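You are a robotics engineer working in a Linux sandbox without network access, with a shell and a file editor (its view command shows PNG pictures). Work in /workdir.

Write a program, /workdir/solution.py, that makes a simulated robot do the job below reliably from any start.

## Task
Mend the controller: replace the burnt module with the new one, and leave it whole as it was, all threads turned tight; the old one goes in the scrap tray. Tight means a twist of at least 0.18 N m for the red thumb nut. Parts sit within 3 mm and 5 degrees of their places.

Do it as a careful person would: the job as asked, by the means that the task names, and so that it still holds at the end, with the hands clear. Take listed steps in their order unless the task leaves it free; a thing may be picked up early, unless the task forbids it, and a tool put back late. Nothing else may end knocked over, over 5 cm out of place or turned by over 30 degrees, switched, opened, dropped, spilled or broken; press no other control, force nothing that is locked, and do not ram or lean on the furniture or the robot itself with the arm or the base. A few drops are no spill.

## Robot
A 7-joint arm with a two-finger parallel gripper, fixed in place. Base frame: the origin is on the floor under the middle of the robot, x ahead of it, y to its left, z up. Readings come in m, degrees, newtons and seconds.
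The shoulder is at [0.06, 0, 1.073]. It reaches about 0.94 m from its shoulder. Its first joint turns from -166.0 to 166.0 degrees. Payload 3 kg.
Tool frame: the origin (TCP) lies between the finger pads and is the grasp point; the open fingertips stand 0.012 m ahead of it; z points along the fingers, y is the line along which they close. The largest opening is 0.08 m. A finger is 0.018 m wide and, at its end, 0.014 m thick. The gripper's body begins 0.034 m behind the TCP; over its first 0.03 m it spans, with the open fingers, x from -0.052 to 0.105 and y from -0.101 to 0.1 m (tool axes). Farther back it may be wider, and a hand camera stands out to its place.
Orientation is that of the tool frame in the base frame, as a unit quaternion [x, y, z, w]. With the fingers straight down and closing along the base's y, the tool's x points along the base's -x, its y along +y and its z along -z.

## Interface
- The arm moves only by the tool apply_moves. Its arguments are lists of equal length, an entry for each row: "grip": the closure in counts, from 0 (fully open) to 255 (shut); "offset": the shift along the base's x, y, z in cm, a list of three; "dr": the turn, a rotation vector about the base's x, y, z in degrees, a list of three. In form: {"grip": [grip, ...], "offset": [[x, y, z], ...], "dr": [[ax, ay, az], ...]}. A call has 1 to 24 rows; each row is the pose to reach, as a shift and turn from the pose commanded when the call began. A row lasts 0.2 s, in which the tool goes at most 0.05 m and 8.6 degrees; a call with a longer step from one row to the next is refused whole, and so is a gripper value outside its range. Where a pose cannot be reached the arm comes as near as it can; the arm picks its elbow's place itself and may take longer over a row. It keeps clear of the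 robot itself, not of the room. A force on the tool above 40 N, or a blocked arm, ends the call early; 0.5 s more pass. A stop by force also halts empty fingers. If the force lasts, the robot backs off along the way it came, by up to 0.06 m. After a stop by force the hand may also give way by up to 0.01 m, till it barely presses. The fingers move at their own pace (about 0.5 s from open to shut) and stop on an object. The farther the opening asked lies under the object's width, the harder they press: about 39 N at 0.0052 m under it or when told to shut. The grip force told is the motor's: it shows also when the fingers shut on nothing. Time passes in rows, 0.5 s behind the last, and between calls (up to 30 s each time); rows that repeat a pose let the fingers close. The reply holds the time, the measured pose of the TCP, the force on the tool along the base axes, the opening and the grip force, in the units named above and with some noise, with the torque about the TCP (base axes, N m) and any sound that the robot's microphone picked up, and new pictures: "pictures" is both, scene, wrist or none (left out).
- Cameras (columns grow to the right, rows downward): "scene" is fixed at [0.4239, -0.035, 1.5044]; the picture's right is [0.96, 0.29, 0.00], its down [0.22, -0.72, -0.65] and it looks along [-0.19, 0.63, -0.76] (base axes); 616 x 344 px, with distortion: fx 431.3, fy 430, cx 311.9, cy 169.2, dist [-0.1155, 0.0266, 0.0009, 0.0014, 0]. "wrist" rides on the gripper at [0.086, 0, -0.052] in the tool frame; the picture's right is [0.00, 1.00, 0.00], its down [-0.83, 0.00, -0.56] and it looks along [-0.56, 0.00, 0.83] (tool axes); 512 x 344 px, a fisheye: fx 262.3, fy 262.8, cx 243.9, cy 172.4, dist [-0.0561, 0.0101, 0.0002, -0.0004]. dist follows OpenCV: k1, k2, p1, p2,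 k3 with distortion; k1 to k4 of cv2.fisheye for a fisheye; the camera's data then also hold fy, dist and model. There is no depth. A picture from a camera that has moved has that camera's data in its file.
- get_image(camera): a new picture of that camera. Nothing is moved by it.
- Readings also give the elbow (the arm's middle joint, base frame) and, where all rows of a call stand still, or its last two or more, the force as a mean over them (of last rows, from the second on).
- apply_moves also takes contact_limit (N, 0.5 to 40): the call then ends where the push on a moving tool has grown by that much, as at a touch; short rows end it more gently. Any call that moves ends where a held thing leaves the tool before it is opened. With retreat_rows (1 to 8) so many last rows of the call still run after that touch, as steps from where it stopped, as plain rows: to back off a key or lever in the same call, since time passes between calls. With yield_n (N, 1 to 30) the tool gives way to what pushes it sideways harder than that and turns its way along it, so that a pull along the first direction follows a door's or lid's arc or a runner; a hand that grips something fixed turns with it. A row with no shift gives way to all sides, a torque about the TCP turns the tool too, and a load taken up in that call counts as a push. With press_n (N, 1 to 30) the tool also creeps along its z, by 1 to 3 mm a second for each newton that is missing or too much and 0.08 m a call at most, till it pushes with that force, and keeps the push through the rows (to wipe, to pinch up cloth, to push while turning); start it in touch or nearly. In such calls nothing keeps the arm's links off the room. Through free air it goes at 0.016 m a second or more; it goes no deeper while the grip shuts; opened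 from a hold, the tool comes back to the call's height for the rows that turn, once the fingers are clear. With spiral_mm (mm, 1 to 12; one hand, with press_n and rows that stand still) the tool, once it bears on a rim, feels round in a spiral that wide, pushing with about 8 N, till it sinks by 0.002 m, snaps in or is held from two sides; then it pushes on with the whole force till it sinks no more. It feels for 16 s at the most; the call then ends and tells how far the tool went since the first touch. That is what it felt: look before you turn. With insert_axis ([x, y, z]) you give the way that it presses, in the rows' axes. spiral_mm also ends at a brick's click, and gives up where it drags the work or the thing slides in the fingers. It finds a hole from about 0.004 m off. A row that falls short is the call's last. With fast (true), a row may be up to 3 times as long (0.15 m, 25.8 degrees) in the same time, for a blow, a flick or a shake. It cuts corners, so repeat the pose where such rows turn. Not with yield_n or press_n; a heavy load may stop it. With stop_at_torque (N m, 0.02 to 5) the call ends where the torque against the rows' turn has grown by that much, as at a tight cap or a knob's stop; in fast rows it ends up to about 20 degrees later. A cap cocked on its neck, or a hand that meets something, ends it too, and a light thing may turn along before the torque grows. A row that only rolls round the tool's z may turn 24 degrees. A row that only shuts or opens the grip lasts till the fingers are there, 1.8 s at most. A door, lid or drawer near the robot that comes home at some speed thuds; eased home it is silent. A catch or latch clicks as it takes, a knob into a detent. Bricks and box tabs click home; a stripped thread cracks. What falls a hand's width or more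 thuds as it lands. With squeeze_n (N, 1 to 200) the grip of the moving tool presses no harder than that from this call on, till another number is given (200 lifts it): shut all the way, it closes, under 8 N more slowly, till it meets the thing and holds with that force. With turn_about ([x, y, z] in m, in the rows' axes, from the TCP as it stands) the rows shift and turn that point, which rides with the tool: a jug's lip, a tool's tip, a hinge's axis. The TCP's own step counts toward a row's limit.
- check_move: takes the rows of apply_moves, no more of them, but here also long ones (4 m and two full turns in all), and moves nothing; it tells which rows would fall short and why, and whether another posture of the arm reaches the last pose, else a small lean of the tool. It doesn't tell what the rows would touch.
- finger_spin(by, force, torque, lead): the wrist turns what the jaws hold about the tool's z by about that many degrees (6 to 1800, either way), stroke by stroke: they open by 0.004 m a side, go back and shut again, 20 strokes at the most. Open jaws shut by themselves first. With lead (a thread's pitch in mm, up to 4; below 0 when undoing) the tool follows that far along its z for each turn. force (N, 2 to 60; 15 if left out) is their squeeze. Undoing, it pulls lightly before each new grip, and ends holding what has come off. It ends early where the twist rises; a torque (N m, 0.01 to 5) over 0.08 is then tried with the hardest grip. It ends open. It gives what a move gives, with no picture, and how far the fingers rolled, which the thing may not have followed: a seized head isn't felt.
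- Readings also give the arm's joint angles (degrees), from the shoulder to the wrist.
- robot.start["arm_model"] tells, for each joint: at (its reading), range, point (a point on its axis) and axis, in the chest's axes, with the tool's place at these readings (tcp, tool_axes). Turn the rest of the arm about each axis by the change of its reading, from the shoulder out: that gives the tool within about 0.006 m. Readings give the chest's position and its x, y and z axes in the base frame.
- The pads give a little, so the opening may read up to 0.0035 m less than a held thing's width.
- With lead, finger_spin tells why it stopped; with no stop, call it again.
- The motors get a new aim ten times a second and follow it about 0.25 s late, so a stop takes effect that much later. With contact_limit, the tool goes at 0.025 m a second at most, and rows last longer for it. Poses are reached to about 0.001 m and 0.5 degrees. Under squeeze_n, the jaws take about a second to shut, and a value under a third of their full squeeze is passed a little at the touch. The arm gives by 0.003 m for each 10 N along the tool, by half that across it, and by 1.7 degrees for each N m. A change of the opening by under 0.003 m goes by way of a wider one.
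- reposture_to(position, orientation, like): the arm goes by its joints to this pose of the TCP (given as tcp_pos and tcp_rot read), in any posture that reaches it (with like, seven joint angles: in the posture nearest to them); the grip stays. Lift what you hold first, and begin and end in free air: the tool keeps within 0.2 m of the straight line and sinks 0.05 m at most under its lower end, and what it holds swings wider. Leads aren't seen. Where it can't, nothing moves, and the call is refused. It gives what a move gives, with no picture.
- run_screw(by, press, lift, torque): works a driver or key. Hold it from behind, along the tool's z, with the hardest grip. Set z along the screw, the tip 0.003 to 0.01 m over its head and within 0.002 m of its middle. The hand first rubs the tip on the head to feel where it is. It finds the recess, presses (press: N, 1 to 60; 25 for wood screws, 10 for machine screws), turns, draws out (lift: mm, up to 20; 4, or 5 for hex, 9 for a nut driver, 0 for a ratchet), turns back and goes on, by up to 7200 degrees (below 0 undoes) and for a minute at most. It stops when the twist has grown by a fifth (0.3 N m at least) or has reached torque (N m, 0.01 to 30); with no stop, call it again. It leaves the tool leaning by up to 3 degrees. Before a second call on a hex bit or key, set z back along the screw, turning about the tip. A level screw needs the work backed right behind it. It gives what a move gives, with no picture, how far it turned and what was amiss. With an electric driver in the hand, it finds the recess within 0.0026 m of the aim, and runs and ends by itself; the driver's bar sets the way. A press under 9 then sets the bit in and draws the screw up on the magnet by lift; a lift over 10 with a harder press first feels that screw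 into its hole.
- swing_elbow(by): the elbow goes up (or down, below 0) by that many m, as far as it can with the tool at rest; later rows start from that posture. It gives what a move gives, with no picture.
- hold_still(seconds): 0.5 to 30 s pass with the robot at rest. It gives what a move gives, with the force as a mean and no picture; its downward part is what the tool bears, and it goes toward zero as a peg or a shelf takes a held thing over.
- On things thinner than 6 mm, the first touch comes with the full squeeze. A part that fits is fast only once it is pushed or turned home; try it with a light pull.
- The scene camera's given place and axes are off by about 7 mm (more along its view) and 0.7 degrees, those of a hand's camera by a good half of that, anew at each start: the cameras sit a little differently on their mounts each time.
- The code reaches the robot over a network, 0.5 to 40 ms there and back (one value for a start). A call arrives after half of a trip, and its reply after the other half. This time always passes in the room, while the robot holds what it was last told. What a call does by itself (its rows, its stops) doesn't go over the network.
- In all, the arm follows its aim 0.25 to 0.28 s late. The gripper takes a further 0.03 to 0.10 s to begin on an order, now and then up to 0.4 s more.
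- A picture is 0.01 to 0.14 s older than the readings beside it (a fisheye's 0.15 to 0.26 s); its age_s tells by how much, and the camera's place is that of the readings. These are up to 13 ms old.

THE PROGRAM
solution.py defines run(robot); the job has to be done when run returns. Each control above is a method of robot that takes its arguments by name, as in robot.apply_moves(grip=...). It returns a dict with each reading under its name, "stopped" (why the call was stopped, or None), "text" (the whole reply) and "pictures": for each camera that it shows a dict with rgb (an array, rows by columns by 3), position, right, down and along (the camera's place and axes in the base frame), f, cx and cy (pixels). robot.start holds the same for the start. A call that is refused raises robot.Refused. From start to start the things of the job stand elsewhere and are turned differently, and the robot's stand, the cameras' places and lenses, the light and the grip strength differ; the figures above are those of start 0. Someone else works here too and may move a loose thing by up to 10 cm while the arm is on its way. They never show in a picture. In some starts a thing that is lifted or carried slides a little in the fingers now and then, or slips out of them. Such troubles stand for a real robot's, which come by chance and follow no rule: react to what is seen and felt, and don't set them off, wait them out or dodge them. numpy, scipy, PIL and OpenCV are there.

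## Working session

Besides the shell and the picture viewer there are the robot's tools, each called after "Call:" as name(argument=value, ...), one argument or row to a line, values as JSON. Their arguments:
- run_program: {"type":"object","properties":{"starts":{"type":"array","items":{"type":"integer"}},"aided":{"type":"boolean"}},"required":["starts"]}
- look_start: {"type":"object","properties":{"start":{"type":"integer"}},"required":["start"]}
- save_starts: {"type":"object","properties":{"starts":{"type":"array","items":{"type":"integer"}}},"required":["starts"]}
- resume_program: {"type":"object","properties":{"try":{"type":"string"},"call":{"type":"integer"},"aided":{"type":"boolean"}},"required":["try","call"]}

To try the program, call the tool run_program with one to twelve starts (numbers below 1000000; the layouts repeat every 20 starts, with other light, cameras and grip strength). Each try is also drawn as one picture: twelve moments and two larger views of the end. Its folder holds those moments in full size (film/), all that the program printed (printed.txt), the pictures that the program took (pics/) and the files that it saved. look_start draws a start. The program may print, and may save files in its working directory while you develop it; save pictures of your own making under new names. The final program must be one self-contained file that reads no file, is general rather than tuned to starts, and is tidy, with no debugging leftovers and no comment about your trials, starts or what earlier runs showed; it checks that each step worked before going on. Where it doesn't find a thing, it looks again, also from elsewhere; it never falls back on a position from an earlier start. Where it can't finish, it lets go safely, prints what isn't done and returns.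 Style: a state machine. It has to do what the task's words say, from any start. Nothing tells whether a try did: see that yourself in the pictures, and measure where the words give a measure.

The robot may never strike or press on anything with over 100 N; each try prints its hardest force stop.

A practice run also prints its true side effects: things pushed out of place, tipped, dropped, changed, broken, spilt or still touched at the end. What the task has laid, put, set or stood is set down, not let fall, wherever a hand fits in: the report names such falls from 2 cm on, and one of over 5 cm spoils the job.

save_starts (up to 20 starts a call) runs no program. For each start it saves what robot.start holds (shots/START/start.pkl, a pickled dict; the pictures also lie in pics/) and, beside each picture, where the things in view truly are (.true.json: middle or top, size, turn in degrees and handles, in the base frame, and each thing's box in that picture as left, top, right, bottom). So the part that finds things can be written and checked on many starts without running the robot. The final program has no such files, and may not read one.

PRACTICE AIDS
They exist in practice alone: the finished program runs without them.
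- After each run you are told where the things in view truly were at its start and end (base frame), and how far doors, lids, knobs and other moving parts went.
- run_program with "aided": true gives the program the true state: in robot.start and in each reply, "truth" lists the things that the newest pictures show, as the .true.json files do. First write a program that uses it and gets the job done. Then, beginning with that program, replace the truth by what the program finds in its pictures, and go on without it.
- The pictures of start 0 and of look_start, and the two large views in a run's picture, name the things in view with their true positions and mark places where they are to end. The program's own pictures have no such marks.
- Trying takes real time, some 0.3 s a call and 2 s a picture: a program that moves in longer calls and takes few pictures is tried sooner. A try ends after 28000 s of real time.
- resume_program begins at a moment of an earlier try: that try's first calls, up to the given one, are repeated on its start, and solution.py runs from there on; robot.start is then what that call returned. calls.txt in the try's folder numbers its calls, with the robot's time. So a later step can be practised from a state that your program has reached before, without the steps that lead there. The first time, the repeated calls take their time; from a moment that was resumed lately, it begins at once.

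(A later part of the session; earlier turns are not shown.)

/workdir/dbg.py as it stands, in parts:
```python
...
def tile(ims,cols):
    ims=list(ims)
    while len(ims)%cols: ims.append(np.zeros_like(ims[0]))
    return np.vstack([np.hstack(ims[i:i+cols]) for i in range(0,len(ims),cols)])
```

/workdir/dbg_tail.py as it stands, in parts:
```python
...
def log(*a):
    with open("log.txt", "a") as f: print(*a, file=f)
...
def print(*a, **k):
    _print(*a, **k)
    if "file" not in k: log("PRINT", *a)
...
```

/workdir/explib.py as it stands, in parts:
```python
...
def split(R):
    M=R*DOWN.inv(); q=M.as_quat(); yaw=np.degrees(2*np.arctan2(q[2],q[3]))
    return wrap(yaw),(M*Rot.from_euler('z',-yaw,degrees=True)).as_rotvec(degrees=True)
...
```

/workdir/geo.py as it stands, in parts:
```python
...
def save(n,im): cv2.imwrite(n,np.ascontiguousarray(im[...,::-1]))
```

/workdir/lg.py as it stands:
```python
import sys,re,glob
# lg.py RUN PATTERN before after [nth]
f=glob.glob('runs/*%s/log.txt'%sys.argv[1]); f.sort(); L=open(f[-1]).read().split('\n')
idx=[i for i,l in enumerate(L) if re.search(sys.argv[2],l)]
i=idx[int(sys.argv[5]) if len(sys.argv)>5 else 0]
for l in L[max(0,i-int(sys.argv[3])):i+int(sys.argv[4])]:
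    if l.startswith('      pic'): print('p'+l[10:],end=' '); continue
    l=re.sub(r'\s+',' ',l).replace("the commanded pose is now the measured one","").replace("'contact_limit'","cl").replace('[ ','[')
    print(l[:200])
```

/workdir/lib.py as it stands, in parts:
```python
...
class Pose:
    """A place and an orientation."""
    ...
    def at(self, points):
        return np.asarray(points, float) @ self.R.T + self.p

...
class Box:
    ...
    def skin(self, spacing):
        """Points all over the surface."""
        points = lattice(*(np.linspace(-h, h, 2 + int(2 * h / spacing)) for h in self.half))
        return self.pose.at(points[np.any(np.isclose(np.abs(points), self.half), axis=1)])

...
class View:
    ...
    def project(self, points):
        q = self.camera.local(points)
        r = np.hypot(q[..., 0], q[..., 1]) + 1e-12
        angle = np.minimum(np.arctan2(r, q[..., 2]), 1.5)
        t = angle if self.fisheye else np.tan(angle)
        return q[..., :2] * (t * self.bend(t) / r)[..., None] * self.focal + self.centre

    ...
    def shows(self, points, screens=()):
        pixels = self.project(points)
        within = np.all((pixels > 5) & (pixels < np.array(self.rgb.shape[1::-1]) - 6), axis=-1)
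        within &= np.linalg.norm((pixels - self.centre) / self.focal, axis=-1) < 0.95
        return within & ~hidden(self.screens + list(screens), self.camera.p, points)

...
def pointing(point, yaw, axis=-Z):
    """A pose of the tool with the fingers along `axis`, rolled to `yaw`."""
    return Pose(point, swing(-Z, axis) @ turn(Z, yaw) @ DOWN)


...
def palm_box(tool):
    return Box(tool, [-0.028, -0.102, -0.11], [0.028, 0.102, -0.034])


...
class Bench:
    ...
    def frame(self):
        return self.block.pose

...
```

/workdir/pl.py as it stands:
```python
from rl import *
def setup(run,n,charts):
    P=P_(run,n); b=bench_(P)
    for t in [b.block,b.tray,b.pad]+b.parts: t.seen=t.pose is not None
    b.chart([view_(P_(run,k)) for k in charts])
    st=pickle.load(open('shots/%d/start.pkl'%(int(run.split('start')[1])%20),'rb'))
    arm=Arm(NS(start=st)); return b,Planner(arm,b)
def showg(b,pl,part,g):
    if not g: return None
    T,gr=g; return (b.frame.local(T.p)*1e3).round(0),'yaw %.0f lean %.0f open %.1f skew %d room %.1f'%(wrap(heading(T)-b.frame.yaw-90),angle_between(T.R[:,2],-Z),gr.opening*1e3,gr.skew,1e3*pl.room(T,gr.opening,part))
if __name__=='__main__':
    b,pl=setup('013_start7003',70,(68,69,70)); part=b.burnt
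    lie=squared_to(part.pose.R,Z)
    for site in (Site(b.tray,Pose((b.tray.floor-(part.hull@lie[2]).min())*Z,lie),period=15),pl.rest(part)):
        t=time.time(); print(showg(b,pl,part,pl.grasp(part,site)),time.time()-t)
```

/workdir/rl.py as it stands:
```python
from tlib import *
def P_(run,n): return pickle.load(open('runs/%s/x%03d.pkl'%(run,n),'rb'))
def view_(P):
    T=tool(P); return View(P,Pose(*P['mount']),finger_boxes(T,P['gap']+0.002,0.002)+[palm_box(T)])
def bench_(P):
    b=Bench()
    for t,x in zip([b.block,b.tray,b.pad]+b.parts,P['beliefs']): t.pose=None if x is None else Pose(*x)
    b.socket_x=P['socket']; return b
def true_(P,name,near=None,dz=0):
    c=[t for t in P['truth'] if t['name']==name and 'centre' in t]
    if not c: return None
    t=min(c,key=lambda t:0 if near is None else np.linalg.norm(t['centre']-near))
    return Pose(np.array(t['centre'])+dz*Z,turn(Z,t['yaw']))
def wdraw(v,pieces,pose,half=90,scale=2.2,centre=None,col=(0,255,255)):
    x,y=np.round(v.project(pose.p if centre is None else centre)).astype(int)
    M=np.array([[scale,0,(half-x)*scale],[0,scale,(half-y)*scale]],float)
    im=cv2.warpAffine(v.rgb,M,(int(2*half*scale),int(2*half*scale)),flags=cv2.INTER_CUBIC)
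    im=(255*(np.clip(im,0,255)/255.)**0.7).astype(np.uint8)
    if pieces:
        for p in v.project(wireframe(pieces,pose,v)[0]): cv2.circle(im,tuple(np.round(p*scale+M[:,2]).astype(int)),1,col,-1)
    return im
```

Call:
run_program(
  starts=[30000,30101,30202,30303,30404,30505,30606,30707,30808,30909,31010,31111],
  aided=false,
)

```text
start 30000: the program ran to its end; ended at 1156 s after 353 calls; force stops 0; side effects: none; picture: runs/018_start30000/film.png
truly, at the start (base frame, m): power module middle [0.392, 0.562, 0.799], turned -45.0 degrees; new module middle [0.276, 0.613, 0.754], turned 85.0 degrees; power module middle [0.463, 0.491, 0.799], turned -45.0 degrees; clamp bar middle [0.428, 0.527, 0.81], turned -45.0 degrees; red thumb nut middle [0.359, 0.596, 0.822], turned -45.0 degrees; red thumb nut middle [0.497, 0.457, 0.822], turned -45.0 degrees; burnt module middle [0.428, 0.527, 0.799], turned -45.0 degrees; scrap tray top [0.41, 0.353, 0.744], turned -65.0 degrees; pink foam pad middle [0.219, 0.559, 0.746], turned -42.0 degrees; orange lead middle [0.092, 0.715, 0.743]
truly, at the end (base frame, m): power module middle [0.391, 0.562, 0.799], turned -45.0 degrees; new module middle [0.427, 0.526, 0.799], turned -45.0 degrees; power module middle [0.462, 0.491, 0.799], turned -45.0 degrees; clamp bar middle [0.427, 0.526, 0.81], turned -45.0 degrees; red thumb nut middle [0.357, 0.595, 0.822], turned 96.0 degrees; red thumb nut middle [0.496, 0.457, 0.822], turned 96.0 degrees; burnt module middle [0.41, 0.355, 0.758], turned -50.0 degrees; scrap tray top [0.41, 0.353, 0.744], turned -65.0 degrees; heater controller block middle [0.427, 0.526, 0.782], turned -45.0 degrees; scrap tray middle [0.41, 0.353, 0.752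], turned -65.0 degrees; pink foam pad middle [0.219, 0.559, 0.746], turned -42.0 degrees; leaflet middle [0.502, 0.71, 0.873], turned -43.0 degrees; orange plug middle [0.184, 0.772, 0.746], turned -45.0 degrees; orange lead middle [0.092, 0.715, 0.743]
Done: the new module is in, both nuts are tight and the burnt module is in the tray.

start 30101: the program ran to its end; ended at 1196 s after 358 calls; force stops 0; side effects: none; picture: runs/018_start30101/film.png
truly, at the start (base frame, m): power module middle [0.357, 0.668, 0.799], turned -45.0 degrees; new module middle [0.173, 0.744, 0.754], turned -79.0 degrees; power module middle [0.428, 0.598, 0.799], turned -45.0 degrees; clamp bar middle [0.392, 0.633, 0.81], turned -45.0 degrees; red thumb nut middle [0.323, 0.702, 0.822], turned -45.0 degrees; red thumb nut middle [0.462, 0.564, 0.822], turned -45.0 degrees; burnt module middle [0.392, 0.633, 0.799], turned -45.0 degrees; scrap tray top [0.334, 0.501, 0.744], turned 120.0 degrees
truly, at the end (base frame, m): power module middle [0.357, 0.669, 0.799], turned -45.0 degrees; new module middle [0.392, 0.633, 0.799], turned -45.0 degrees; power module middle [0.427, 0.598, 0.799], turned -45.0 degrees; clamp bar middle [0.391, 0.633, 0.81], turned -45.0 degrees; red thumb nut middle [0.323, 0.703, 0.822], turned 73.0 degrees; red thumb nut middle [0.461, 0.564, 0.822], turned 104.0 degrees; burnt module middle [0.336, 0.501, 0.758], turned -45.0 degrees; scrap tray top [0.334, 0.501, 0.744], turned 120.0 degrees; heater controller block middle [0.392, 0.633, 0.782], turned -45.0 degrees; scrap tray middle [0.334, 0.501, 0.752], turned 120.0 degrees; pink foam pad middle [0.184, 0.665, 0.746], turned -42.0 degrees; leaflet middle [0.501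, 0.805, 0.873], turned -56.0 degrees; orange plug middle [0.148, 0.878, 0.746], turned -45.0 degrees; orange lead middle [0.057, 0.821, 0.743]
Could not fit the new module this time: something is in the hand's way.
Done: the new module is in, both nuts are tight and the burnt module is in the tray.

start 30202: the program ran to its end; ended at 1229 s after 391 calls; force stops 0; side effects: none; picture: runs/018_start30202/film.png
truly, at the start (base frame, m): power module middle [0.428, 0.598, 0.799], turned -45.0 degrees; new module middle [0.308, 0.678, 0.754], turned 158.0 degrees; power module middle [0.499, 0.527, 0.799], turned -45.0 degrees; clamp bar middle [0.463, 0.562, 0.81], turned -45.0 degrees; red thumb nut middle [0.394, 0.631, 0.822], turned -45.0 degrees; red thumb nut middle [0.532, 0.493, 0.822], turned -45.0 degrees; burnt module middle [0.463, 0.562, 0.799], turned -45.0 degrees; scrap tray top [0.477, 0.352, 0.744], turned -68.0 degrees; scrap tray middle [0.477, 0.352, 0.752], turned -68.0 degrees; heater controller block middle [0.463, 0.562, 0.782], turned -45.0 degrees; pink foam pad middle [0.255, 0.594, 0.746], turned -42.0 degrees
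truly, at the end (base frame, m): power module middle [0.427, 0.597, 0.799], turned -45.0 degrees; new module middle [0.462, 0.562, 0.799], turned -45.0 degrees; power module middle [0.497, 0.526, 0.799], turned -45.0 degrees; clamp bar middle [0.463, 0.561, 0.81], turned -45.0 degrees; red thumb nut middle [0.393, 0.631, 0.822], turned -72.0 degrees; red thumb nut middle [0.531, 0.492, 0.822], turned 83.0 degrees; burnt module middle [0.478, 0.35, 0.758], turned -38.0 degrees; scrap tray top [0.477, 0.352, 0.744], turned -68.0 degrees; heater controller block middle [0.462, 0.561, 0.782], turned -45.0 degrees; scrap tray middle [0.477, 0.352, 0.752], turned -68.0 degrees; pink foam pad middle [0.255, 0.594, 0.746], turned -42.0 degrees; leaflet middle [0.605, 0.732, 0.873], turned -35.0 degrees; orange plug middle [0.219, 0.808, 0.746], turned -45.0 degrees; orange lead middle [0.128, 0.75, 0.743]
Done: the new module is in, both nuts are tight and the burnt module is in the tray.

start 30303: the program ran to its end; ended at 1169 s after 350 calls; force stops 0; side effects: none; picture: runs/018_start30303/film.png
truly, at the start (base frame, m): power module middle [0.392, 0.491, 0.799], turned -45.0 degrees; new module middle [0.178, 0.545, 0.76], turned 13.0 degrees; power module middle [0.463, 0.421, 0.799], turned -45.0 degrees; clamp bar middle [0.428, 0.456, 0.81], turned -45.0 degrees; red thumb nut middle [0.359, 0.525, 0.822], turned -45.0 degrees; red thumb nut middle [0.497, 0.387, 0.822], turned -45.0 degrees; burnt module middle [0.428, 0.456, 0.799], turned -45.0 degrees; scrap tray top [0.552, 0.291, 0.744], turned 122.0 degrees; heater controller block middle [0.428, 0.456, 0.782], turned -45.0 degrees; scrap tray middle [0.552, 0.291,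 0.752], turned 122.0 degrees; pink foam pad middle [0.213, 0.496, 0.746], turned -74.0 degrees; leaflet middle [0.613, 0.651, 0.873], turned -38.0 degrees
truly, at the end (base frame, m): power module middle [0.392, 0.49, 0.799], turned -45.0 degrees; new module middle [0.427, 0.455, 0.799], turned -46.0 degrees; power module middle [0.463, 0.42, 0.799], turned -45.0 degrees; clamp bar middle [0.428, 0.455, 0.81], turned -45.0 degrees; red thumb nut middle [0.358, 0.524, 0.822], turned 103.0 degrees; red thumb nut middle [0.497, 0.385, 0.822], turned 83.0 degrees; burnt module middle [0.554, 0.29, 0.758], turned -17.0 degrees; scrap tray top [0.552, 0.291, 0.744], turned 122.0 degrees; heater controller block middle [0.428, 0.455, 0.782], turned -45.0 degrees; pink foam pad middle [0.213, 0.496, 0.746], turned -74.0 degrees; scrap tray middle [0.552, 0.291, 0.752], turned 122.0 degrees; leaflet middle [0.613, 0.651, 0.873], turned -38.0 degrees; orange plug middle [0.184, 0.701, 0.746], turned -45.0 degrees; orange lead middle [0.092, 0.644, 0.743]
Done: the new module is in, both nuts are tight and the burnt module is in the tray.

start 30404: the program ran to its end; ended at 1235 s after 395 calls; force stops 0; side effects: none; picture: runs/018_start30404/film.png
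truly, at the start (base frame, m): power module middle [0.43, 0.625, 0.799], turned 0.0 degrees; new module middle [0.341, 0.514, 0.766], turned -176.0 degrees; power module middle [0.53, 0.625, 0.799], turned 0.0 degrees; clamp bar middle [0.48, 0.625, 0.81], turned 0.0 degrees; red thumb nut middle [0.382, 0.625, 0.822], turned 0.0 degrees; red thumb nut middle [0.578, 0.625, 0.822], turned 0.0 degrees; burnt module middle [0.48, 0.625, 0.799], turned 0.0 degrees; scrap tray top [0.543, 0.484, 0.744], turned -114.0 degrees; black lead middle [0.012, 0.517, 0.743]; black plug middle [-0.012, 0.622, 0.746], turned 0.0 degrees; black plug middle [0.036, 0.622, 0.746], turned 0.0 degrees; yellow plug middle [-0.061, 0.626, 0.746], turned 0.0 degrees; orange plug middle [0.086, 0.626, 0.746], turned 0.0 degrees; orange lead middle [0.11, 0.521, 0.743]; orange plug middle [0.134, 0.626, 0.746], turned 0.0 degrees; pink foam pad middle [0.309, 0.529, 0.746], turned 5.0 degrees
truly, at the end (base frame, m): power module middle [0.429, 0.619, 0.799], turned -5.0 degrees; new module middle [0.478, 0.614, 0.799], turned -5.0 degrees; power module middle [0.528, 0.611, 0.799], turned -4.0 degrees; clamp bar middle [0.479, 0.615, 0.81], turned -5.0 degrees; red thumb nut middle [0.381, 0.623, 0.822], turned 134.0 degrees; red thumb nut middle [0.576, 0.607, 0.822], turned -56.0 degrees; burnt module middle [0.543, 0.483, 0.758], turned 2.0 degrees; scrap tray top [0.543, 0.484, 0.744], turned -114.0 degrees; heater controller block middle [0.479, 0.615, 0.782], turned -5.0 degrees; scrap tray middle [0.543, 0.484, 0.752], turned -114.0 degrees; pink foam pad middle [0.309, 0.529, 0.746], turned 5.0 degrees; leaflet middle [0.457, 0.858, 0.873], turned -7.0 degrees; orange plug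 middle [0.134, 0.626, 0.746], turned 0.0 degrees; orange lead middle [0.11, 0.521, 0.743]
Could not put a thumb nut aside this time: the controller is no longer where it was.
Done: the new module is in, both nuts are tight and the burnt module is in the tray.

start 30505: the program ran to its end; ended at 1396 s after 482 calls; force stops 0; side effects: none; picture: runs/018_start30505/film.png
truly, at the start (base frame, m): power module middle [0.322, 0.633, 0.799], turned -45.0 degrees; new module middle [0.195, 0.744, 0.754], turned -159.0 degrees; power module middle [0.392, 0.562, 0.799], turned -45.0 degrees; clamp bar middle [0.357, 0.598, 0.81], turned -45.0 degrees; red thumb nut middle [0.288, 0.667, 0.822], turned -45.0 degrees; red thumb nut middle [0.426, 0.528, 0.822], turned -45.0 degrees; burnt module middle [0.357, 0.598, 0.799], turned -45.0 degrees; scrap tray top [0.334, 0.444, 0.744], turned -53.0 degrees; pink foam pad middle [0.148, 0.629, 0.746], turned -42.0 degrees; orange lead middle [0.022, 0.785, 0.743]
truly, at the end (base frame, m): power module middle [0.322, 0.631, 0.799], turned -45.0 degrees; new module middle [0.357, 0.595, 0.799], turned -45.0 degrees; power module middle [0.393, 0.561, 0.799], turned -45.0 degrees; clamp bar middle [0.359, 0.596, 0.81], turned -45.0 degrees; red thumb nut middle [0.288, 0.665, 0.822], turned 91.0 degrees; red thumb nut middle [0.427, 0.527, 0.822], turned 85.0 degrees; burnt module middle [0.334, 0.442, 0.758], turned -37.0 degrees; scrap tray top [0.334, 0.444, 0.744], turned -53.0 degrees; heater controller block middle [0.357, 0.596, 0.782], turned -45.0 degrees; scrap tray middle [0.334, 0.444, 0.752], turned -53.0 degrees; pink foam pad middle [0.148, 0.629, 0.746], turned -42.0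 degrees; leaflet middle [0.538, 0.8, 0.873], turned -39.0 degrees; orange plug middle [0.113, 0.843, 0.746], turned -45.0 degrees; orange lead middle [0.022, 0.785, 0.743]
Could not fit the new module this time: the new module slipped out of the fingers.
Done: the new module is in, both nuts are tight and the burnt module is in the tray.

start 30606: the program ran to its end; ended at 1156 s after 353 calls; force stops 0; side effects: none; picture: runs/018_start30606/film.png
truly, at the start (base frame, m): power module middle [0.428, 0.527, 0.799], turned -45.0 degrees; new module middle [0.23, 0.594, 0.754], turned -75.0 degrees; power module middle [0.499, 0.456, 0.799], turned -45.0 degrees; clamp bar middle [0.463, 0.491, 0.81], turned -45.0 degrees; red thumb nut middle [0.394, 0.561, 0.822], turned -45.0 degrees; red thumb nut middle [0.532, 0.422, 0.822], turned -45.0 degrees; burnt module middle [0.463, 0.491, 0.799], turned -45.0 degrees; scrap tray top [0.374, 0.388, 0.744], turned -106.0 degrees; pink foam pad middle [0.222, 0.526, 0.746], turned -33.0 degrees; orange lead middle [0.128, 0.679, 0.743]; scrap tray middle [0.374, 0.388, 0.752], turned -106.0 degrees; black lead middle [0.056, 0.746, 0.743]; orange plug middle [0.219, 0.737, 0.746], turned -45.0 degrees; orange plug middle [0.185, 0.771, 0.746], turned -45.0 degrees; heater controller block middle [0.463, 0.491, 0.782], turned -45.0 degrees; black plug middle [0.147, 0.803, 0.746], turned -45.0 degrees
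truly, at the end (base frame, m): power module middle [0.426, 0.525, 0.799], turned -45.0 degrees; new module middle [0.462, 0.49, 0.799], turned -45.0 degrees; power module middle [0.497, 0.454, 0.799], turned -45.0 degrees; clamp bar middle [0.462, 0.489, 0.81], turned -45.0 degrees; red thumb nut middle [0.393, 0.559, 0.822], turned 79.0 degrees; red thumb nut middle [0.531, 0.42, 0.822], turned 100.0 degrees; burnt module middle [0.373, 0.388, 0.758], turned -46.0 degrees; scrap tray top [0.374, 0.388, 0.744], turned -106.0 degrees; heater controller block middle [0.462, 0.49, 0.782], turned -45.0 degrees; scrap tray middle [0.374, 0.388, 0.752], turned -106.0 degrees; pink foam pad middle [0.222, 0.526, 0.746], turned -33.0 degrees; leaflet middle [0.607, 0.707, 0.873], turned -50.0 degrees; orange plug middle [0.219, 0.737, 0.746], turned -45.0 degrees; orange lead middle [0.128, 0.679, 0.743]
Done: the new module is in, both nuts are tight and the burnt module is in the tray.

start 30707: the program ran to its end; ended at 1146 s after 350 calls; force stops 0; side effects: none; picture: runs/018_start30707/film.png
truly, at the start (base frame, m): power module middle [0.392, 0.562, 0.799], turned -45.0 degrees; new module middle [0.275, 0.637, 0.766], turned -123.0 degrees; power module middle [0.463, 0.491, 0.799], turned -45.0 degrees; clamp bar middle [0.428, 0.527, 0.81], turned -45.0 degrees; red thumb nut middle [0.359, 0.596, 0.822], turned -45.0 degrees; red thumb nut middle [0.497, 0.457, 0.822], turned -45.0 degrees; burnt module middle [0.428, 0.527, 0.799], turned -45.0 degrees; scrap tray top [0.352, 0.418, 0.744], turned 17.0 degrees; pink foam pad middle [0.242, 0.645, 0.746], turned -49.0 degrees; scrap tray middle [0.352, 0.418, 0.752],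 turned 17.0 degrees; orange lead middle [0.092, 0.715, 0.743]; heater controller block middle [0.428, 0.527, 0.782], turned -45.0 degrees; orange plug middle [0.184, 0.772, 0.746], turned -45.0 degrees; orange plug middle [0.15, 0.806, 0.746], turned -45.0 degrees; black lead middle [0.02, 0.781, 0.743]; black plug middle [0.112, 0.839, 0.746], turned -45.0 degrees
truly, at the end (base frame, m): power module middle [0.392, 0.562, 0.799], turned -45.0 degrees; new module middle [0.427, 0.527, 0.799], turned -45.0 degrees; power module middle [0.462, 0.491, 0.799], turned -45.0 degrees; clamp bar middle [0.428, 0.527, 0.81], turned -45.0 degrees; red thumb nut middle [0.358, 0.596, 0.822], turned 80.0 degrees; red thumb nut middle [0.496, 0.457, 0.822], turned 96.0 degrees; burnt module middle [0.353, 0.417, 0.758], turned -43.0 degrees; scrap tray top [0.352, 0.418, 0.744], turned 17.0 degrees; heater controller block middle [0.427, 0.527, 0.782], turned -45.0 degrees; scrap tray middle [0.352, 0.418, 0.752], turned 17.0 degrees; leaflet middle [0.558, 0.67, 0.873], turned -45.0 degrees; pink foam pad middle [0.241, 0.645, 0.746], turned -49.0 degrees; orange plug middle [0.184, 0.772, 0.746], turned -45.0 degrees; orange lead middle [0.092, 0.715, 0.743]
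Done: the new module is in, both nuts are tight and the burnt module is in the tray.

start 30808: the program ran to its end; ended at 1205 s after 383 calls; force stops 0; side effects: none; picture: runs/018_start30808/film.png
truly, at the start (base frame, m): power module middle [0.23, 0.725, 0.799], turned 0.0 degrees; new module middle [0.182, 0.529, 0.754], turned -155.0 degrees; power module middle [0.33, 0.725, 0.799], turned 0.0 degrees; clamp bar middle [0.28, 0.725, 0.81], turned 0.0 degrees; red thumb nut middle [0.182, 0.725, 0.822], turned 0.0 degrees; red thumb nut middle [0.378, 0.725, 0.822], turned 0.0 degrees; burnt module middle [0.28, 0.725, 0.799], turned 0.0 degrees; scrap tray top [0.332, 0.593, 0.744], turned -82.0 degrees; black lead middle [-0.188, 0.617, 0.743]; orange lead middle [-0.09, 0.621, 0.743]; black plug middle [-0.164, 0.722, 0.746], turned 0.0 degrees; black plug middle [-0.212, 0.722, 0.746], turned 0.0 degrees; orange plug middle [-0.114, 0.726, 0.746], turned 0.0 degrees; yellow plug middle [-0.261, 0.726, 0.746], turned 0.0 degrees; orange plug middle [-0.066, 0.726, 0.746], turned 0.0 degrees; pink foam pad middle [0.11, 0.6, 0.746], turned 3.0 degrees
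truly, at the end (base frame, m): power module middle [0.231, 0.723, 0.799], turned 0.0 degrees; new module middle [0.28, 0.723, 0.799], turned -1.0 degrees; power module middle [0.331, 0.722, 0.799], turned 0.0 degrees; clamp bar middle [0.281, 0.721, 0.81], turned 0.0 degrees; red thumb nut middle [0.182, 0.723, 0.822], turned 139.0 degrees; red thumb nut middle [0.378, 0.722, 0.822], turned -64.0 degrees; burnt module middle [0.334, 0.592, 0.758], turned -7.0 degrees; scrap tray top [0.332, 0.593, 0.744], turned -82.0 degrees; heater controller block middle [0.28, 0.722, 0.782], turned 0.0 degrees; scrap tray middle [0.332, 0.593, 0.752], turned -82.0 degrees; pink foam pad middle [0.11, 0.6, 0.746], turned 3.0 degrees; leaflet middle [0.294, 0.951, 0.873], turned -6.0 degrees; orange plug middle [-0.066, 0.726, 0.746], turned 0.0 degrees; orange lead middle [-0.09, 0.621, 0.743]
Done: the new module is in, both nuts are tight and the burnt module is in the tray.

start 30909: the program ran to its end; ended at 1201 s after 372 calls; force stops 0; side effects: none; picture: runs/018_start30909/film.png
truly, at the start (base frame, m): power module middle [0.675, 0.42, 0.799], turned -90.0 degrees; new module middle [0.617, 0.57, 0.754], turned -149.0 degrees; power module middle [0.675, 0.32, 0.799], turned -90.0 degrees; clamp bar middle [0.675, 0.37, 0.81], turned -90.0 degrees; red thumb nut middle [0.675, 0.468, 0.822], turned -90.0 degrees; red thumb nut middle [0.675, 0.272, 0.822], turned -90.0 degrees; burnt module middle [0.675, 0.37, 0.799], turned -90.0 degrees; scrap tray top [0.531, 0.24, 0.744], turned -80.0 degrees; scrap tray middle [0.531, 0.24, 0.752], turned -80.0 degrees; pink foam pad middle [0.55, 0.54, 0.746], turned -87.0 degrees; heater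 controller block middle [0.675, 0.37, 0.782], turned -90.0 degrees
truly, at the end (base frame, m): power module middle [0.675, 0.419, 0.799], turned -90.0 degrees; new module middle [0.675, 0.368, 0.799], turned -90.0 degrees; power module middle [0.674, 0.319, 0.799], turned -90.0 degrees; clamp bar middle [0.675, 0.37, 0.81], turned -90.0 degrees; red thumb nut middle [0.675, 0.467, 0.822], turned 56.0 degrees; red thumb nut middle [0.674, 0.271, 0.822], turned 39.0 degrees; burnt module middle [0.534, 0.239, 0.758], turned -95.0 degrees; scrap tray top [0.531, 0.24, 0.744], turned -80.0 degrees; heater controller block middle [0.674, 0.369, 0.782], turned -90.0 degrees; scrap tray middle [0.531, 0.24, 0.752], turned -80.0 degrees; leaflet middle [0.854, 0.398, 0.873], turned -88.0 degrees; pink foam pad middle [0.55, 0.54, 0.746], turned -87.0 degrees; orange plug middle [0.676, 0.716, 0.746], turned -90.0 degrees; orange lead middle [0.571, 0.74, 0.743]
Done: the new module is in, both nuts are tight and the burnt module is in the tray.

start 31010: the program ran to its end; ended at 1457 s after 516 calls; force stops 0; side effects: none; picture: runs/018_start31010/film.png
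truly, at the start (base frame, m): power module middle [0.357, 0.598, 0.799], turned -45.0 degrees; new module middle [0.191, 0.697, 0.754], turned 106.0 degrees; power module middle [0.428, 0.527, 0.799], turned -45.0 degrees; clamp bar middle [0.392, 0.562, 0.81], turned -45.0 degrees; red thumb nut middle [0.323, 0.631, 0.822], turned -45.0 degrees; red thumb nut middle [0.462, 0.493, 0.822], turned -45.0 degrees; burnt module middle [0.392, 0.562, 0.799], turned -45.0 degrees; scrap tray top [0.405, 0.377, 0.744], turned -37.0 degrees; scrap tray middle [0.405, 0.377, 0.752], turned -37.0 degrees
truly, at the end (base frame, m): power module middle [0.357, 0.598, 0.799], turned -46.0 degrees; new module middle [0.392, 0.563, 0.799], turned -46.0 degrees; power module middle [0.427, 0.526, 0.799], turned -46.0 degrees; clamp bar middle [0.392, 0.562, 0.81], turned -45.0 degrees; red thumb nut middle [0.323, 0.632, 0.822], turned 88.0 degrees; red thumb nut middle [0.46, 0.492, 0.822], turned 68.0 degrees; burnt module middle [0.403, 0.381, 0.758], turned -52.0 degrees; scrap tray top [0.406, 0.377, 0.744], turned -37.0 degrees; heater controller block middle [0.392, 0.562, 0.782], turned -45.0 degrees; scrap tray middle [0.406, 0.377, 0.752], turned -37.0 degrees; pink foam pad middle [0.184, 0.594, 0.746], turned -42.0 degrees; leaflet middle [0.564, 0.773, 0.873], turned -54.0 degrees; orange plug middle [0.148, 0.808, 0.746], turned -45.0 degrees; orange lead middle [0.057, 0.75, 0.743]
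Could not fit the new module this time: something is in the hand's way.
Could not fit the new module this time: something is in the hand's way.
Could not fit the new module this time: something is in the hand's way.
Could not fit the new module this time: something is in the hand's way.
Could not fit the new module this time: something is in the hand's way.
Could not fit the new module this time: something is in the hand's way.
Done: the new module is in, both nuts are tight and the burnt module is in the tray.

start 31111: the program ran to its end; ended at 1147 s after 360 calls; force stops 0; side effects: none; picture: runs/018_start31111/film.png
truly, at the start (base frame, m): power module middle [0.357, 0.598, 0.799], turned -45.0 degrees; new module middle [0.245, 0.532, 0.754], turned -42.0 degrees; power module middle [0.428, 0.527, 0.799], turned -45.0 degrees; clamp bar middle [0.392, 0.562, 0.81], turned -45.0 degrees; red thumb nut middle [0.323, 0.631, 0.822], turned -45.0 degrees; red thumb nut middle [0.462, 0.493, 0.822], turned -45.0 degrees; burnt module middle [0.392, 0.562, 0.799], turned -45.0 degrees; scrap tray top [0.37, 0.381, 0.744], turned -62.0 degrees; pink foam pad middle [0.184, 0.594, 0.746], turned -42.0 degrees; orange lead middle [0.057, 0.75, 0.743]; black lead middle [-0.015, 0.817, 0.743]; orange plug middle [0.148, 0.808, 0.746], turned -45.0 degrees
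truly, at the end (base frame, m): power module middle [0.357, 0.597, 0.799], turned -45.0 degrees; new module middle [0.392, 0.562, 0.799], turned -45.0 degrees; power module middle [0.427, 0.526, 0.799], turned -45.0 degrees; clamp bar middle [0.393, 0.562, 0.81], turned -45.0 degrees; red thumb nut middle [0.323, 0.631, 0.822], turned 91.0 degrees; red thumb nut middle [0.461, 0.492, 0.822], turned 86.0 degrees; burnt module middle [0.37, 0.379, 0.758], turned -48.0 degrees; scrap tray top [0.37, 0.381, 0.744], turned -62.0 degrees; heater controller block middle [0.392, 0.562, 0.782], turned -45.0 degrees; scrap tray middle [0.37, 0.381, 0.752], turned -62.0 degrees; pink foam pad middle [0.184, 0.594, 0.746], turned -42.0 degrees; leaflet middle [0.529, 0.765, 0.873], turned -34.0 degrees; orange plug middle [0.148, 0.808, 0.746], turned -45.0 degrees; orange lead middle [0.057, 0.75, 0.743]
Done: the new module is in, both nuts are tight and the burnt module is in the tray.
```

```bash
cd /workdir; python lg.py 018_start31010 "hand's way" 22 3 0; echo ......; grep -h "grasp new\|hand's way\|wrench" runs/018_start31010/log.txt | cut -c1-170; echo; python lg.py 018_start30101 "hand's way" 12 2 0; grep -h "grasp new" runs/018_start30101/log.txt | cut -c1-170; grep -h wrench runs/018*/log.txt | awk '{printf "%s ",$2}'
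```

```text
 inspect True burnt module at [136.2 -118.7 -28.5] yaw -6.8 tilt 0.0
STATE t=612 FIT_MODULE new module
 apply t=617 [-252.9 35.3 58.1] yaw 80.1 lean 0.2 F [-0.1, -0.3, -0.2] gap 34.4/0 q7 -40 
 apply t=618 [-252.7 35.4 58.2] yaw 80.1 lean 0.2 F [-0.2, 0.3, 0.1] gap 34.4/0 q7 -40 
p64  apply t=621 [-252.6 35.7 57.3] yaw -0.1 lean 0.3 F [-0.1, 0.3, 0.2] gap 34.4/0 q7 36 
p65  apply t=624 [-252.2 35.9 57.6] yaw -60.1 lean 0.4 F [0.1, -0.5, 0.3] gap 34.4/0 q7 92 
p66  recognise 1.11 new module at [-252.6 35.7 -32.6] yaw 150.2 tilt 0.0 (3 views, 0.3s)
 inspect True new module at [-252.6 35.7 -32.6] yaw 150.2 tilt 0.0
 tabs 0.96
 grasp new module Site (array([-252.6, 35.7, -24.1]), 'yaw 150 lean 0 open 0.035 room 8.9', 'skew', 0) 0.1s
 apply t=628 [-252.2 35.6 30. ] yaw 96.1 lean 0.3 F [-0.7, -0.8, 0.5] gap 34.4/0 q7 -56 
 apply t=631 [-252.1 35.4 21.6] yaw 150.3 lean 0.4 F [-0.1, 0.0, -0.4] gap 34.4/0 q7 -108 
 apply t=632 [-252.1 35.4 21.7] yaw 150.3 lean 0.4 F [-0.4, 0.1, 0.3] gap 35.3/0 q7 -108 
p67  refit 0.56 [25.3 35. 16.5] [0. 0.8 -0. ] -0.72
 apply t=634 [-252. 35.5 -4.1] yaw 150.3 lean 0.4 F [-0.5, 0.0, 0.3] gap 35.3/0 q7 -108 {cl: 6} 
 apply t=636 [-252.6 35.6 -8.5] yaw 150.3 lean 0.3 F [0.3, 0.1, 0.3] gap 35.3/0 q7 -108 {cl: 6} stopped in row 3: the force on the tool changed by as much as was asked; the commanded pose now lies on 
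 apply t=636 [-253.2 36.1 -8.6] yaw 150.3 lean 0.2 F [0.1, -0.9, 1.3] gap 35.3/0 q7 -108 {cl: 6} stopped in row 2: the force on the tool changed by as much as was asked; the commanded pose now lies on
 apply t=638 [-252.2 35.8 11.9] yaw 150.3 lean 0.4 F [1.5, -0.4, -0.1] gap 35.3/0 q7 -108 
PRINT Could not fit the new module this time: something is in the hand's way.
STATE t=638 SURVEY_BENCH None
 apply t=642 [171.3 -152.4 176.1] yaw -0.1 lean 4.4 F [0.9, -0.7, 0.5] gap 35.3/0 q7 -1 
......
  grasp new module Site (array([-252.6,   35.7,  -24.1]), 'yaw 150 lean 0 open 0.035 room 8.9', 'skew', 0) 0.1s
PRINT Could not fit the new module this time: something is in the hand's way.
  grasp new module Site (array([-252.5,   36.6,  -24.2]), 'yaw -30 lean 0 open 0.035 room 8.7', 'skew', 0) 0.1s
PRINT Could not fit the new module this time: something is in the hand's way.
  grasp new module Site (array([-252.3,   36.2,  -24.4]), 'yaw 150 lean 0 open 0.035 room 8.6', 'skew', 0) 0.2s
PRINT Could not fit the new module this time: something is in the hand's way.
  grasp new module Site (array([-252.4,   36.7,  -24.4]), 'yaw -30 lean 0 open 0.035 room 8.6', 'skew', 0) 0.2s
PRINT Could not fit the new module this time: something is in the hand's way.
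  grasp new module Site (array([-252.1,   36.5,  -24.5]), 'yaw 150 lean 0 open 0.035 room 8.5', 'skew', 0) 0.2s
PRINT Could not fit the new module this time: something is in the hand's way.
  grasp new module Site (array([-252.3,   36.4,  -24.1]), 'yaw -30 lean 0 open 0.035 room 8.9', 'skew', 0) 0.2s
PRINT Could not fit the new module this time: something is in the hand's way.
  grasp new module Site (array([-253.7,   33.9,  -16. ]), 'yaw 150 lean 30 open 0.035 room 14.1', 'skew', 0) 0.2s
  wrench 0.33
  wrench 0.33

 inspect True new module at [-233.1 -77.9 -33.2] yaw -33.4 tilt 0.0
 tabs 0.50
 grasp new module Site (array([-233.1, -77.9, -24.7]), 'yaw -33 lean 0 open 0.035 room -0.0', 'skew', 0) 0.2s
 apply t=602 [-233.4 -78.9 33.3] yaw 61.6 lean 0.2 F [0.0, -0.6, -1.2] gap 34.3/0 q7 -15 
 apply t=605 [-232.4 -78.1 20.2] yaw -33.3 lean 0.3 F [-0.9, -0.1, 0.1] gap 34.3/0 q7 72 
 apply t=606 [-232.4 -78.1 20.2] yaw -33.3 lean 0.3 F [0.8, 0.3, 0.3] gap 35.1/0 q7 72 
p59  refit 0.91 [25.3 35. 16.5] [0.1 -0.1 0. ] 0.17
 apply t=608 [-232.6 -78.2 -5.3] yaw -33.3 lean 0.3 F [0.5, 0.2, -0.4] gap 35.1/0 q7 72 {cl: 6} 
 apply t=610 [-232.8 -77.7 -19.4] yaw -33.3 lean 0.3 F [-0.4, -0.7, 0.4] gap 35.1/0 q7 72 {cl: 6} stopped in row 6: the force on the tool changed by as much as was asked; the commanded pose now lies o
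 apply t=611 [-233.4 -77.2 -19.5] yaw -33.3 lean 0.3 F [-0.8, -1.1, 0.6] gap 35.1/0 q7 72 {cl: 6} stopped in row 3: the force on the tool changed by as much as was asked; the commanded pose now lies o
 apply t=612 [-233.4 -77.4 -0.2] yaw -33.3 lean 0.3 F [-0.2, -0.2, 0.3] gap 35.1/0 q7 72 
PRINT Could not fit the new module this time: something is in the hand's way.
STATE t=612 SURVEY_BENCH None
  grasp new module Site (array([-233.1,  -77.9,  -24.7]), 'yaw -33 lean 0 open 0.035 room -0.0', 'skew', 0) 0.2s
  grasp new module Site (array([-233.2,  -77.2,  -19.2]), 'yaw 147 lean 0 open 0.035 room 1.4', 'skew', 0) 0.3s
0.35 0.30 0.34 0.33 0.30 0.32 0.32 0.31 0.38 0.33 0.30 0.30 0.32 0.36 0.35 0.33 0.37 0.35 0.37 0.30 0.33 0.33 0.30 0.33 
```

View /workdir/runs/018_start31010/film.png

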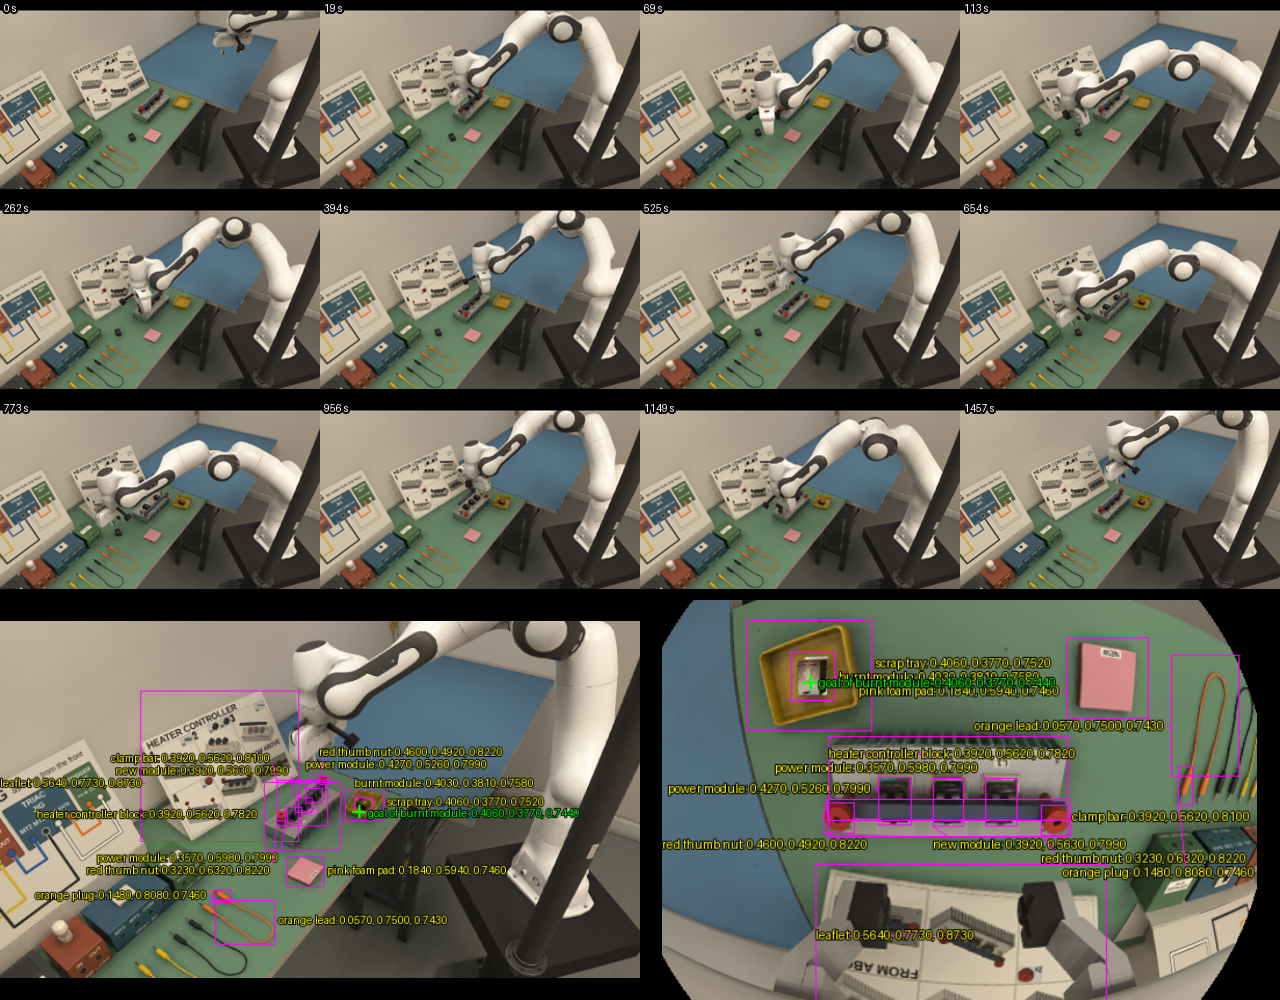

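```bash
cd /workdir; cat > z4.py <<'EOF'
from pl import *
run='018_start31010'
L=open('runs/%s/log.txt'%run).read().split('\n')
import re
i=[j for j,l in enumerate(L) if "hand's way" in l][0]
ns=[int(l.split()[1]) for l in L[i:] if l.startswith('      pic')][:3]; print(ns)
b,pl=setup(run,ns[-1]+1,ns)
ims=[]
for n in (64,66,67,ns[-1]):
    P=P_(run,n); v=view_(P); im=(255*(v.rgb/255)**0.7).astype(np.uint8)
    T=Pose(b.frame.at([-0.2526,0.0356,-0.0085]),pointing(np.zeros(3),b.frame.yaw+90+150).R)
    pts=palm_box(T).skin(0.01); pts=pts[pts[:,2]<pts[:,2].min()+0.001]
    for p in v.project(pts[v.shows(pts)]): cv2.circle(im,tuple(np.round(p).astype(int)),1,(255,0,255),-1)
    ims.append(im)
save('v/a.png',tile(ims,2))
c=np.clip(b.clutter/0.15,0,1); m=np.dstack([c,b.bare>0,c*0])*255
save('v/b.png',cv2.resize(np.flipud(m.transpose(1,0,2)).astype(np.uint8),None,fx=4,fy=4,interpolation=cv2.INTER_NEAREST))
EOF
python z4.py; python lg.py 018_start31010 "grasp new" 0 12 1 | cut -c1-150
```

```text
[68, 69, 70]
 grasp new module Site (array([-252.5, 36.6, -24.2]), 'yaw -30 lean 0 open 0.035 room 8.7', 'skew', 0) 0.1s
 apply t=673 [-251.9 36.2 20.7] yaw -29.6 lean 0.1 F [0.5, -0.1, 0.0] gap 35.3/0 q7 65 
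 apply t=674 [-251.9 36.1 20.9] yaw -29.6 lean 0.1 F [0.2, -1.4, -0.1] gap 35.3/0 q7 65 
p76  refit 0.95 [25.3 35. 16.5] [-0.1 -0.3 0. ] -0.02
 apply t=676 [-251.7 36.1 -4.1] yaw -29.6 lean 0.1 F [1.0, -0.3, -0.2] gap 35.3/0 q7 65 {cl: 6} 
 apply t=677 [-251.9 36.9 -9.3] yaw -29.4 lean 0.9 F [0.2, -0.8, 1.5] gap 35.3/0 q7 65 {cl: 6} stopped in row 4: the force on the tool changed by as m
 apply t=678 [-251.2 36.6 -9.2] yaw -29.8 lean 0.8 F [0.4, -1.8, 0.6] gap 35.3/0 q7 65 {cl: 6} stopped in row 2: the force on the tool changed by as m
 apply t=679 [-251.4 35.7 10.7] yaw -29.8 lean 0.0 F [0.6, 0.1, 0.5] gap 35.3/0 q7 66 
PRINT Could not fit the new module this time: something is in the hand's way.
STATE t=679 SURVEY_BENCH None
 apply t=684 [170.6 -150.8 175.9] yaw -0.3 lean 4.3 F [0.2, 0.1, -0.4] gap 35.3/0 q7 1 
```

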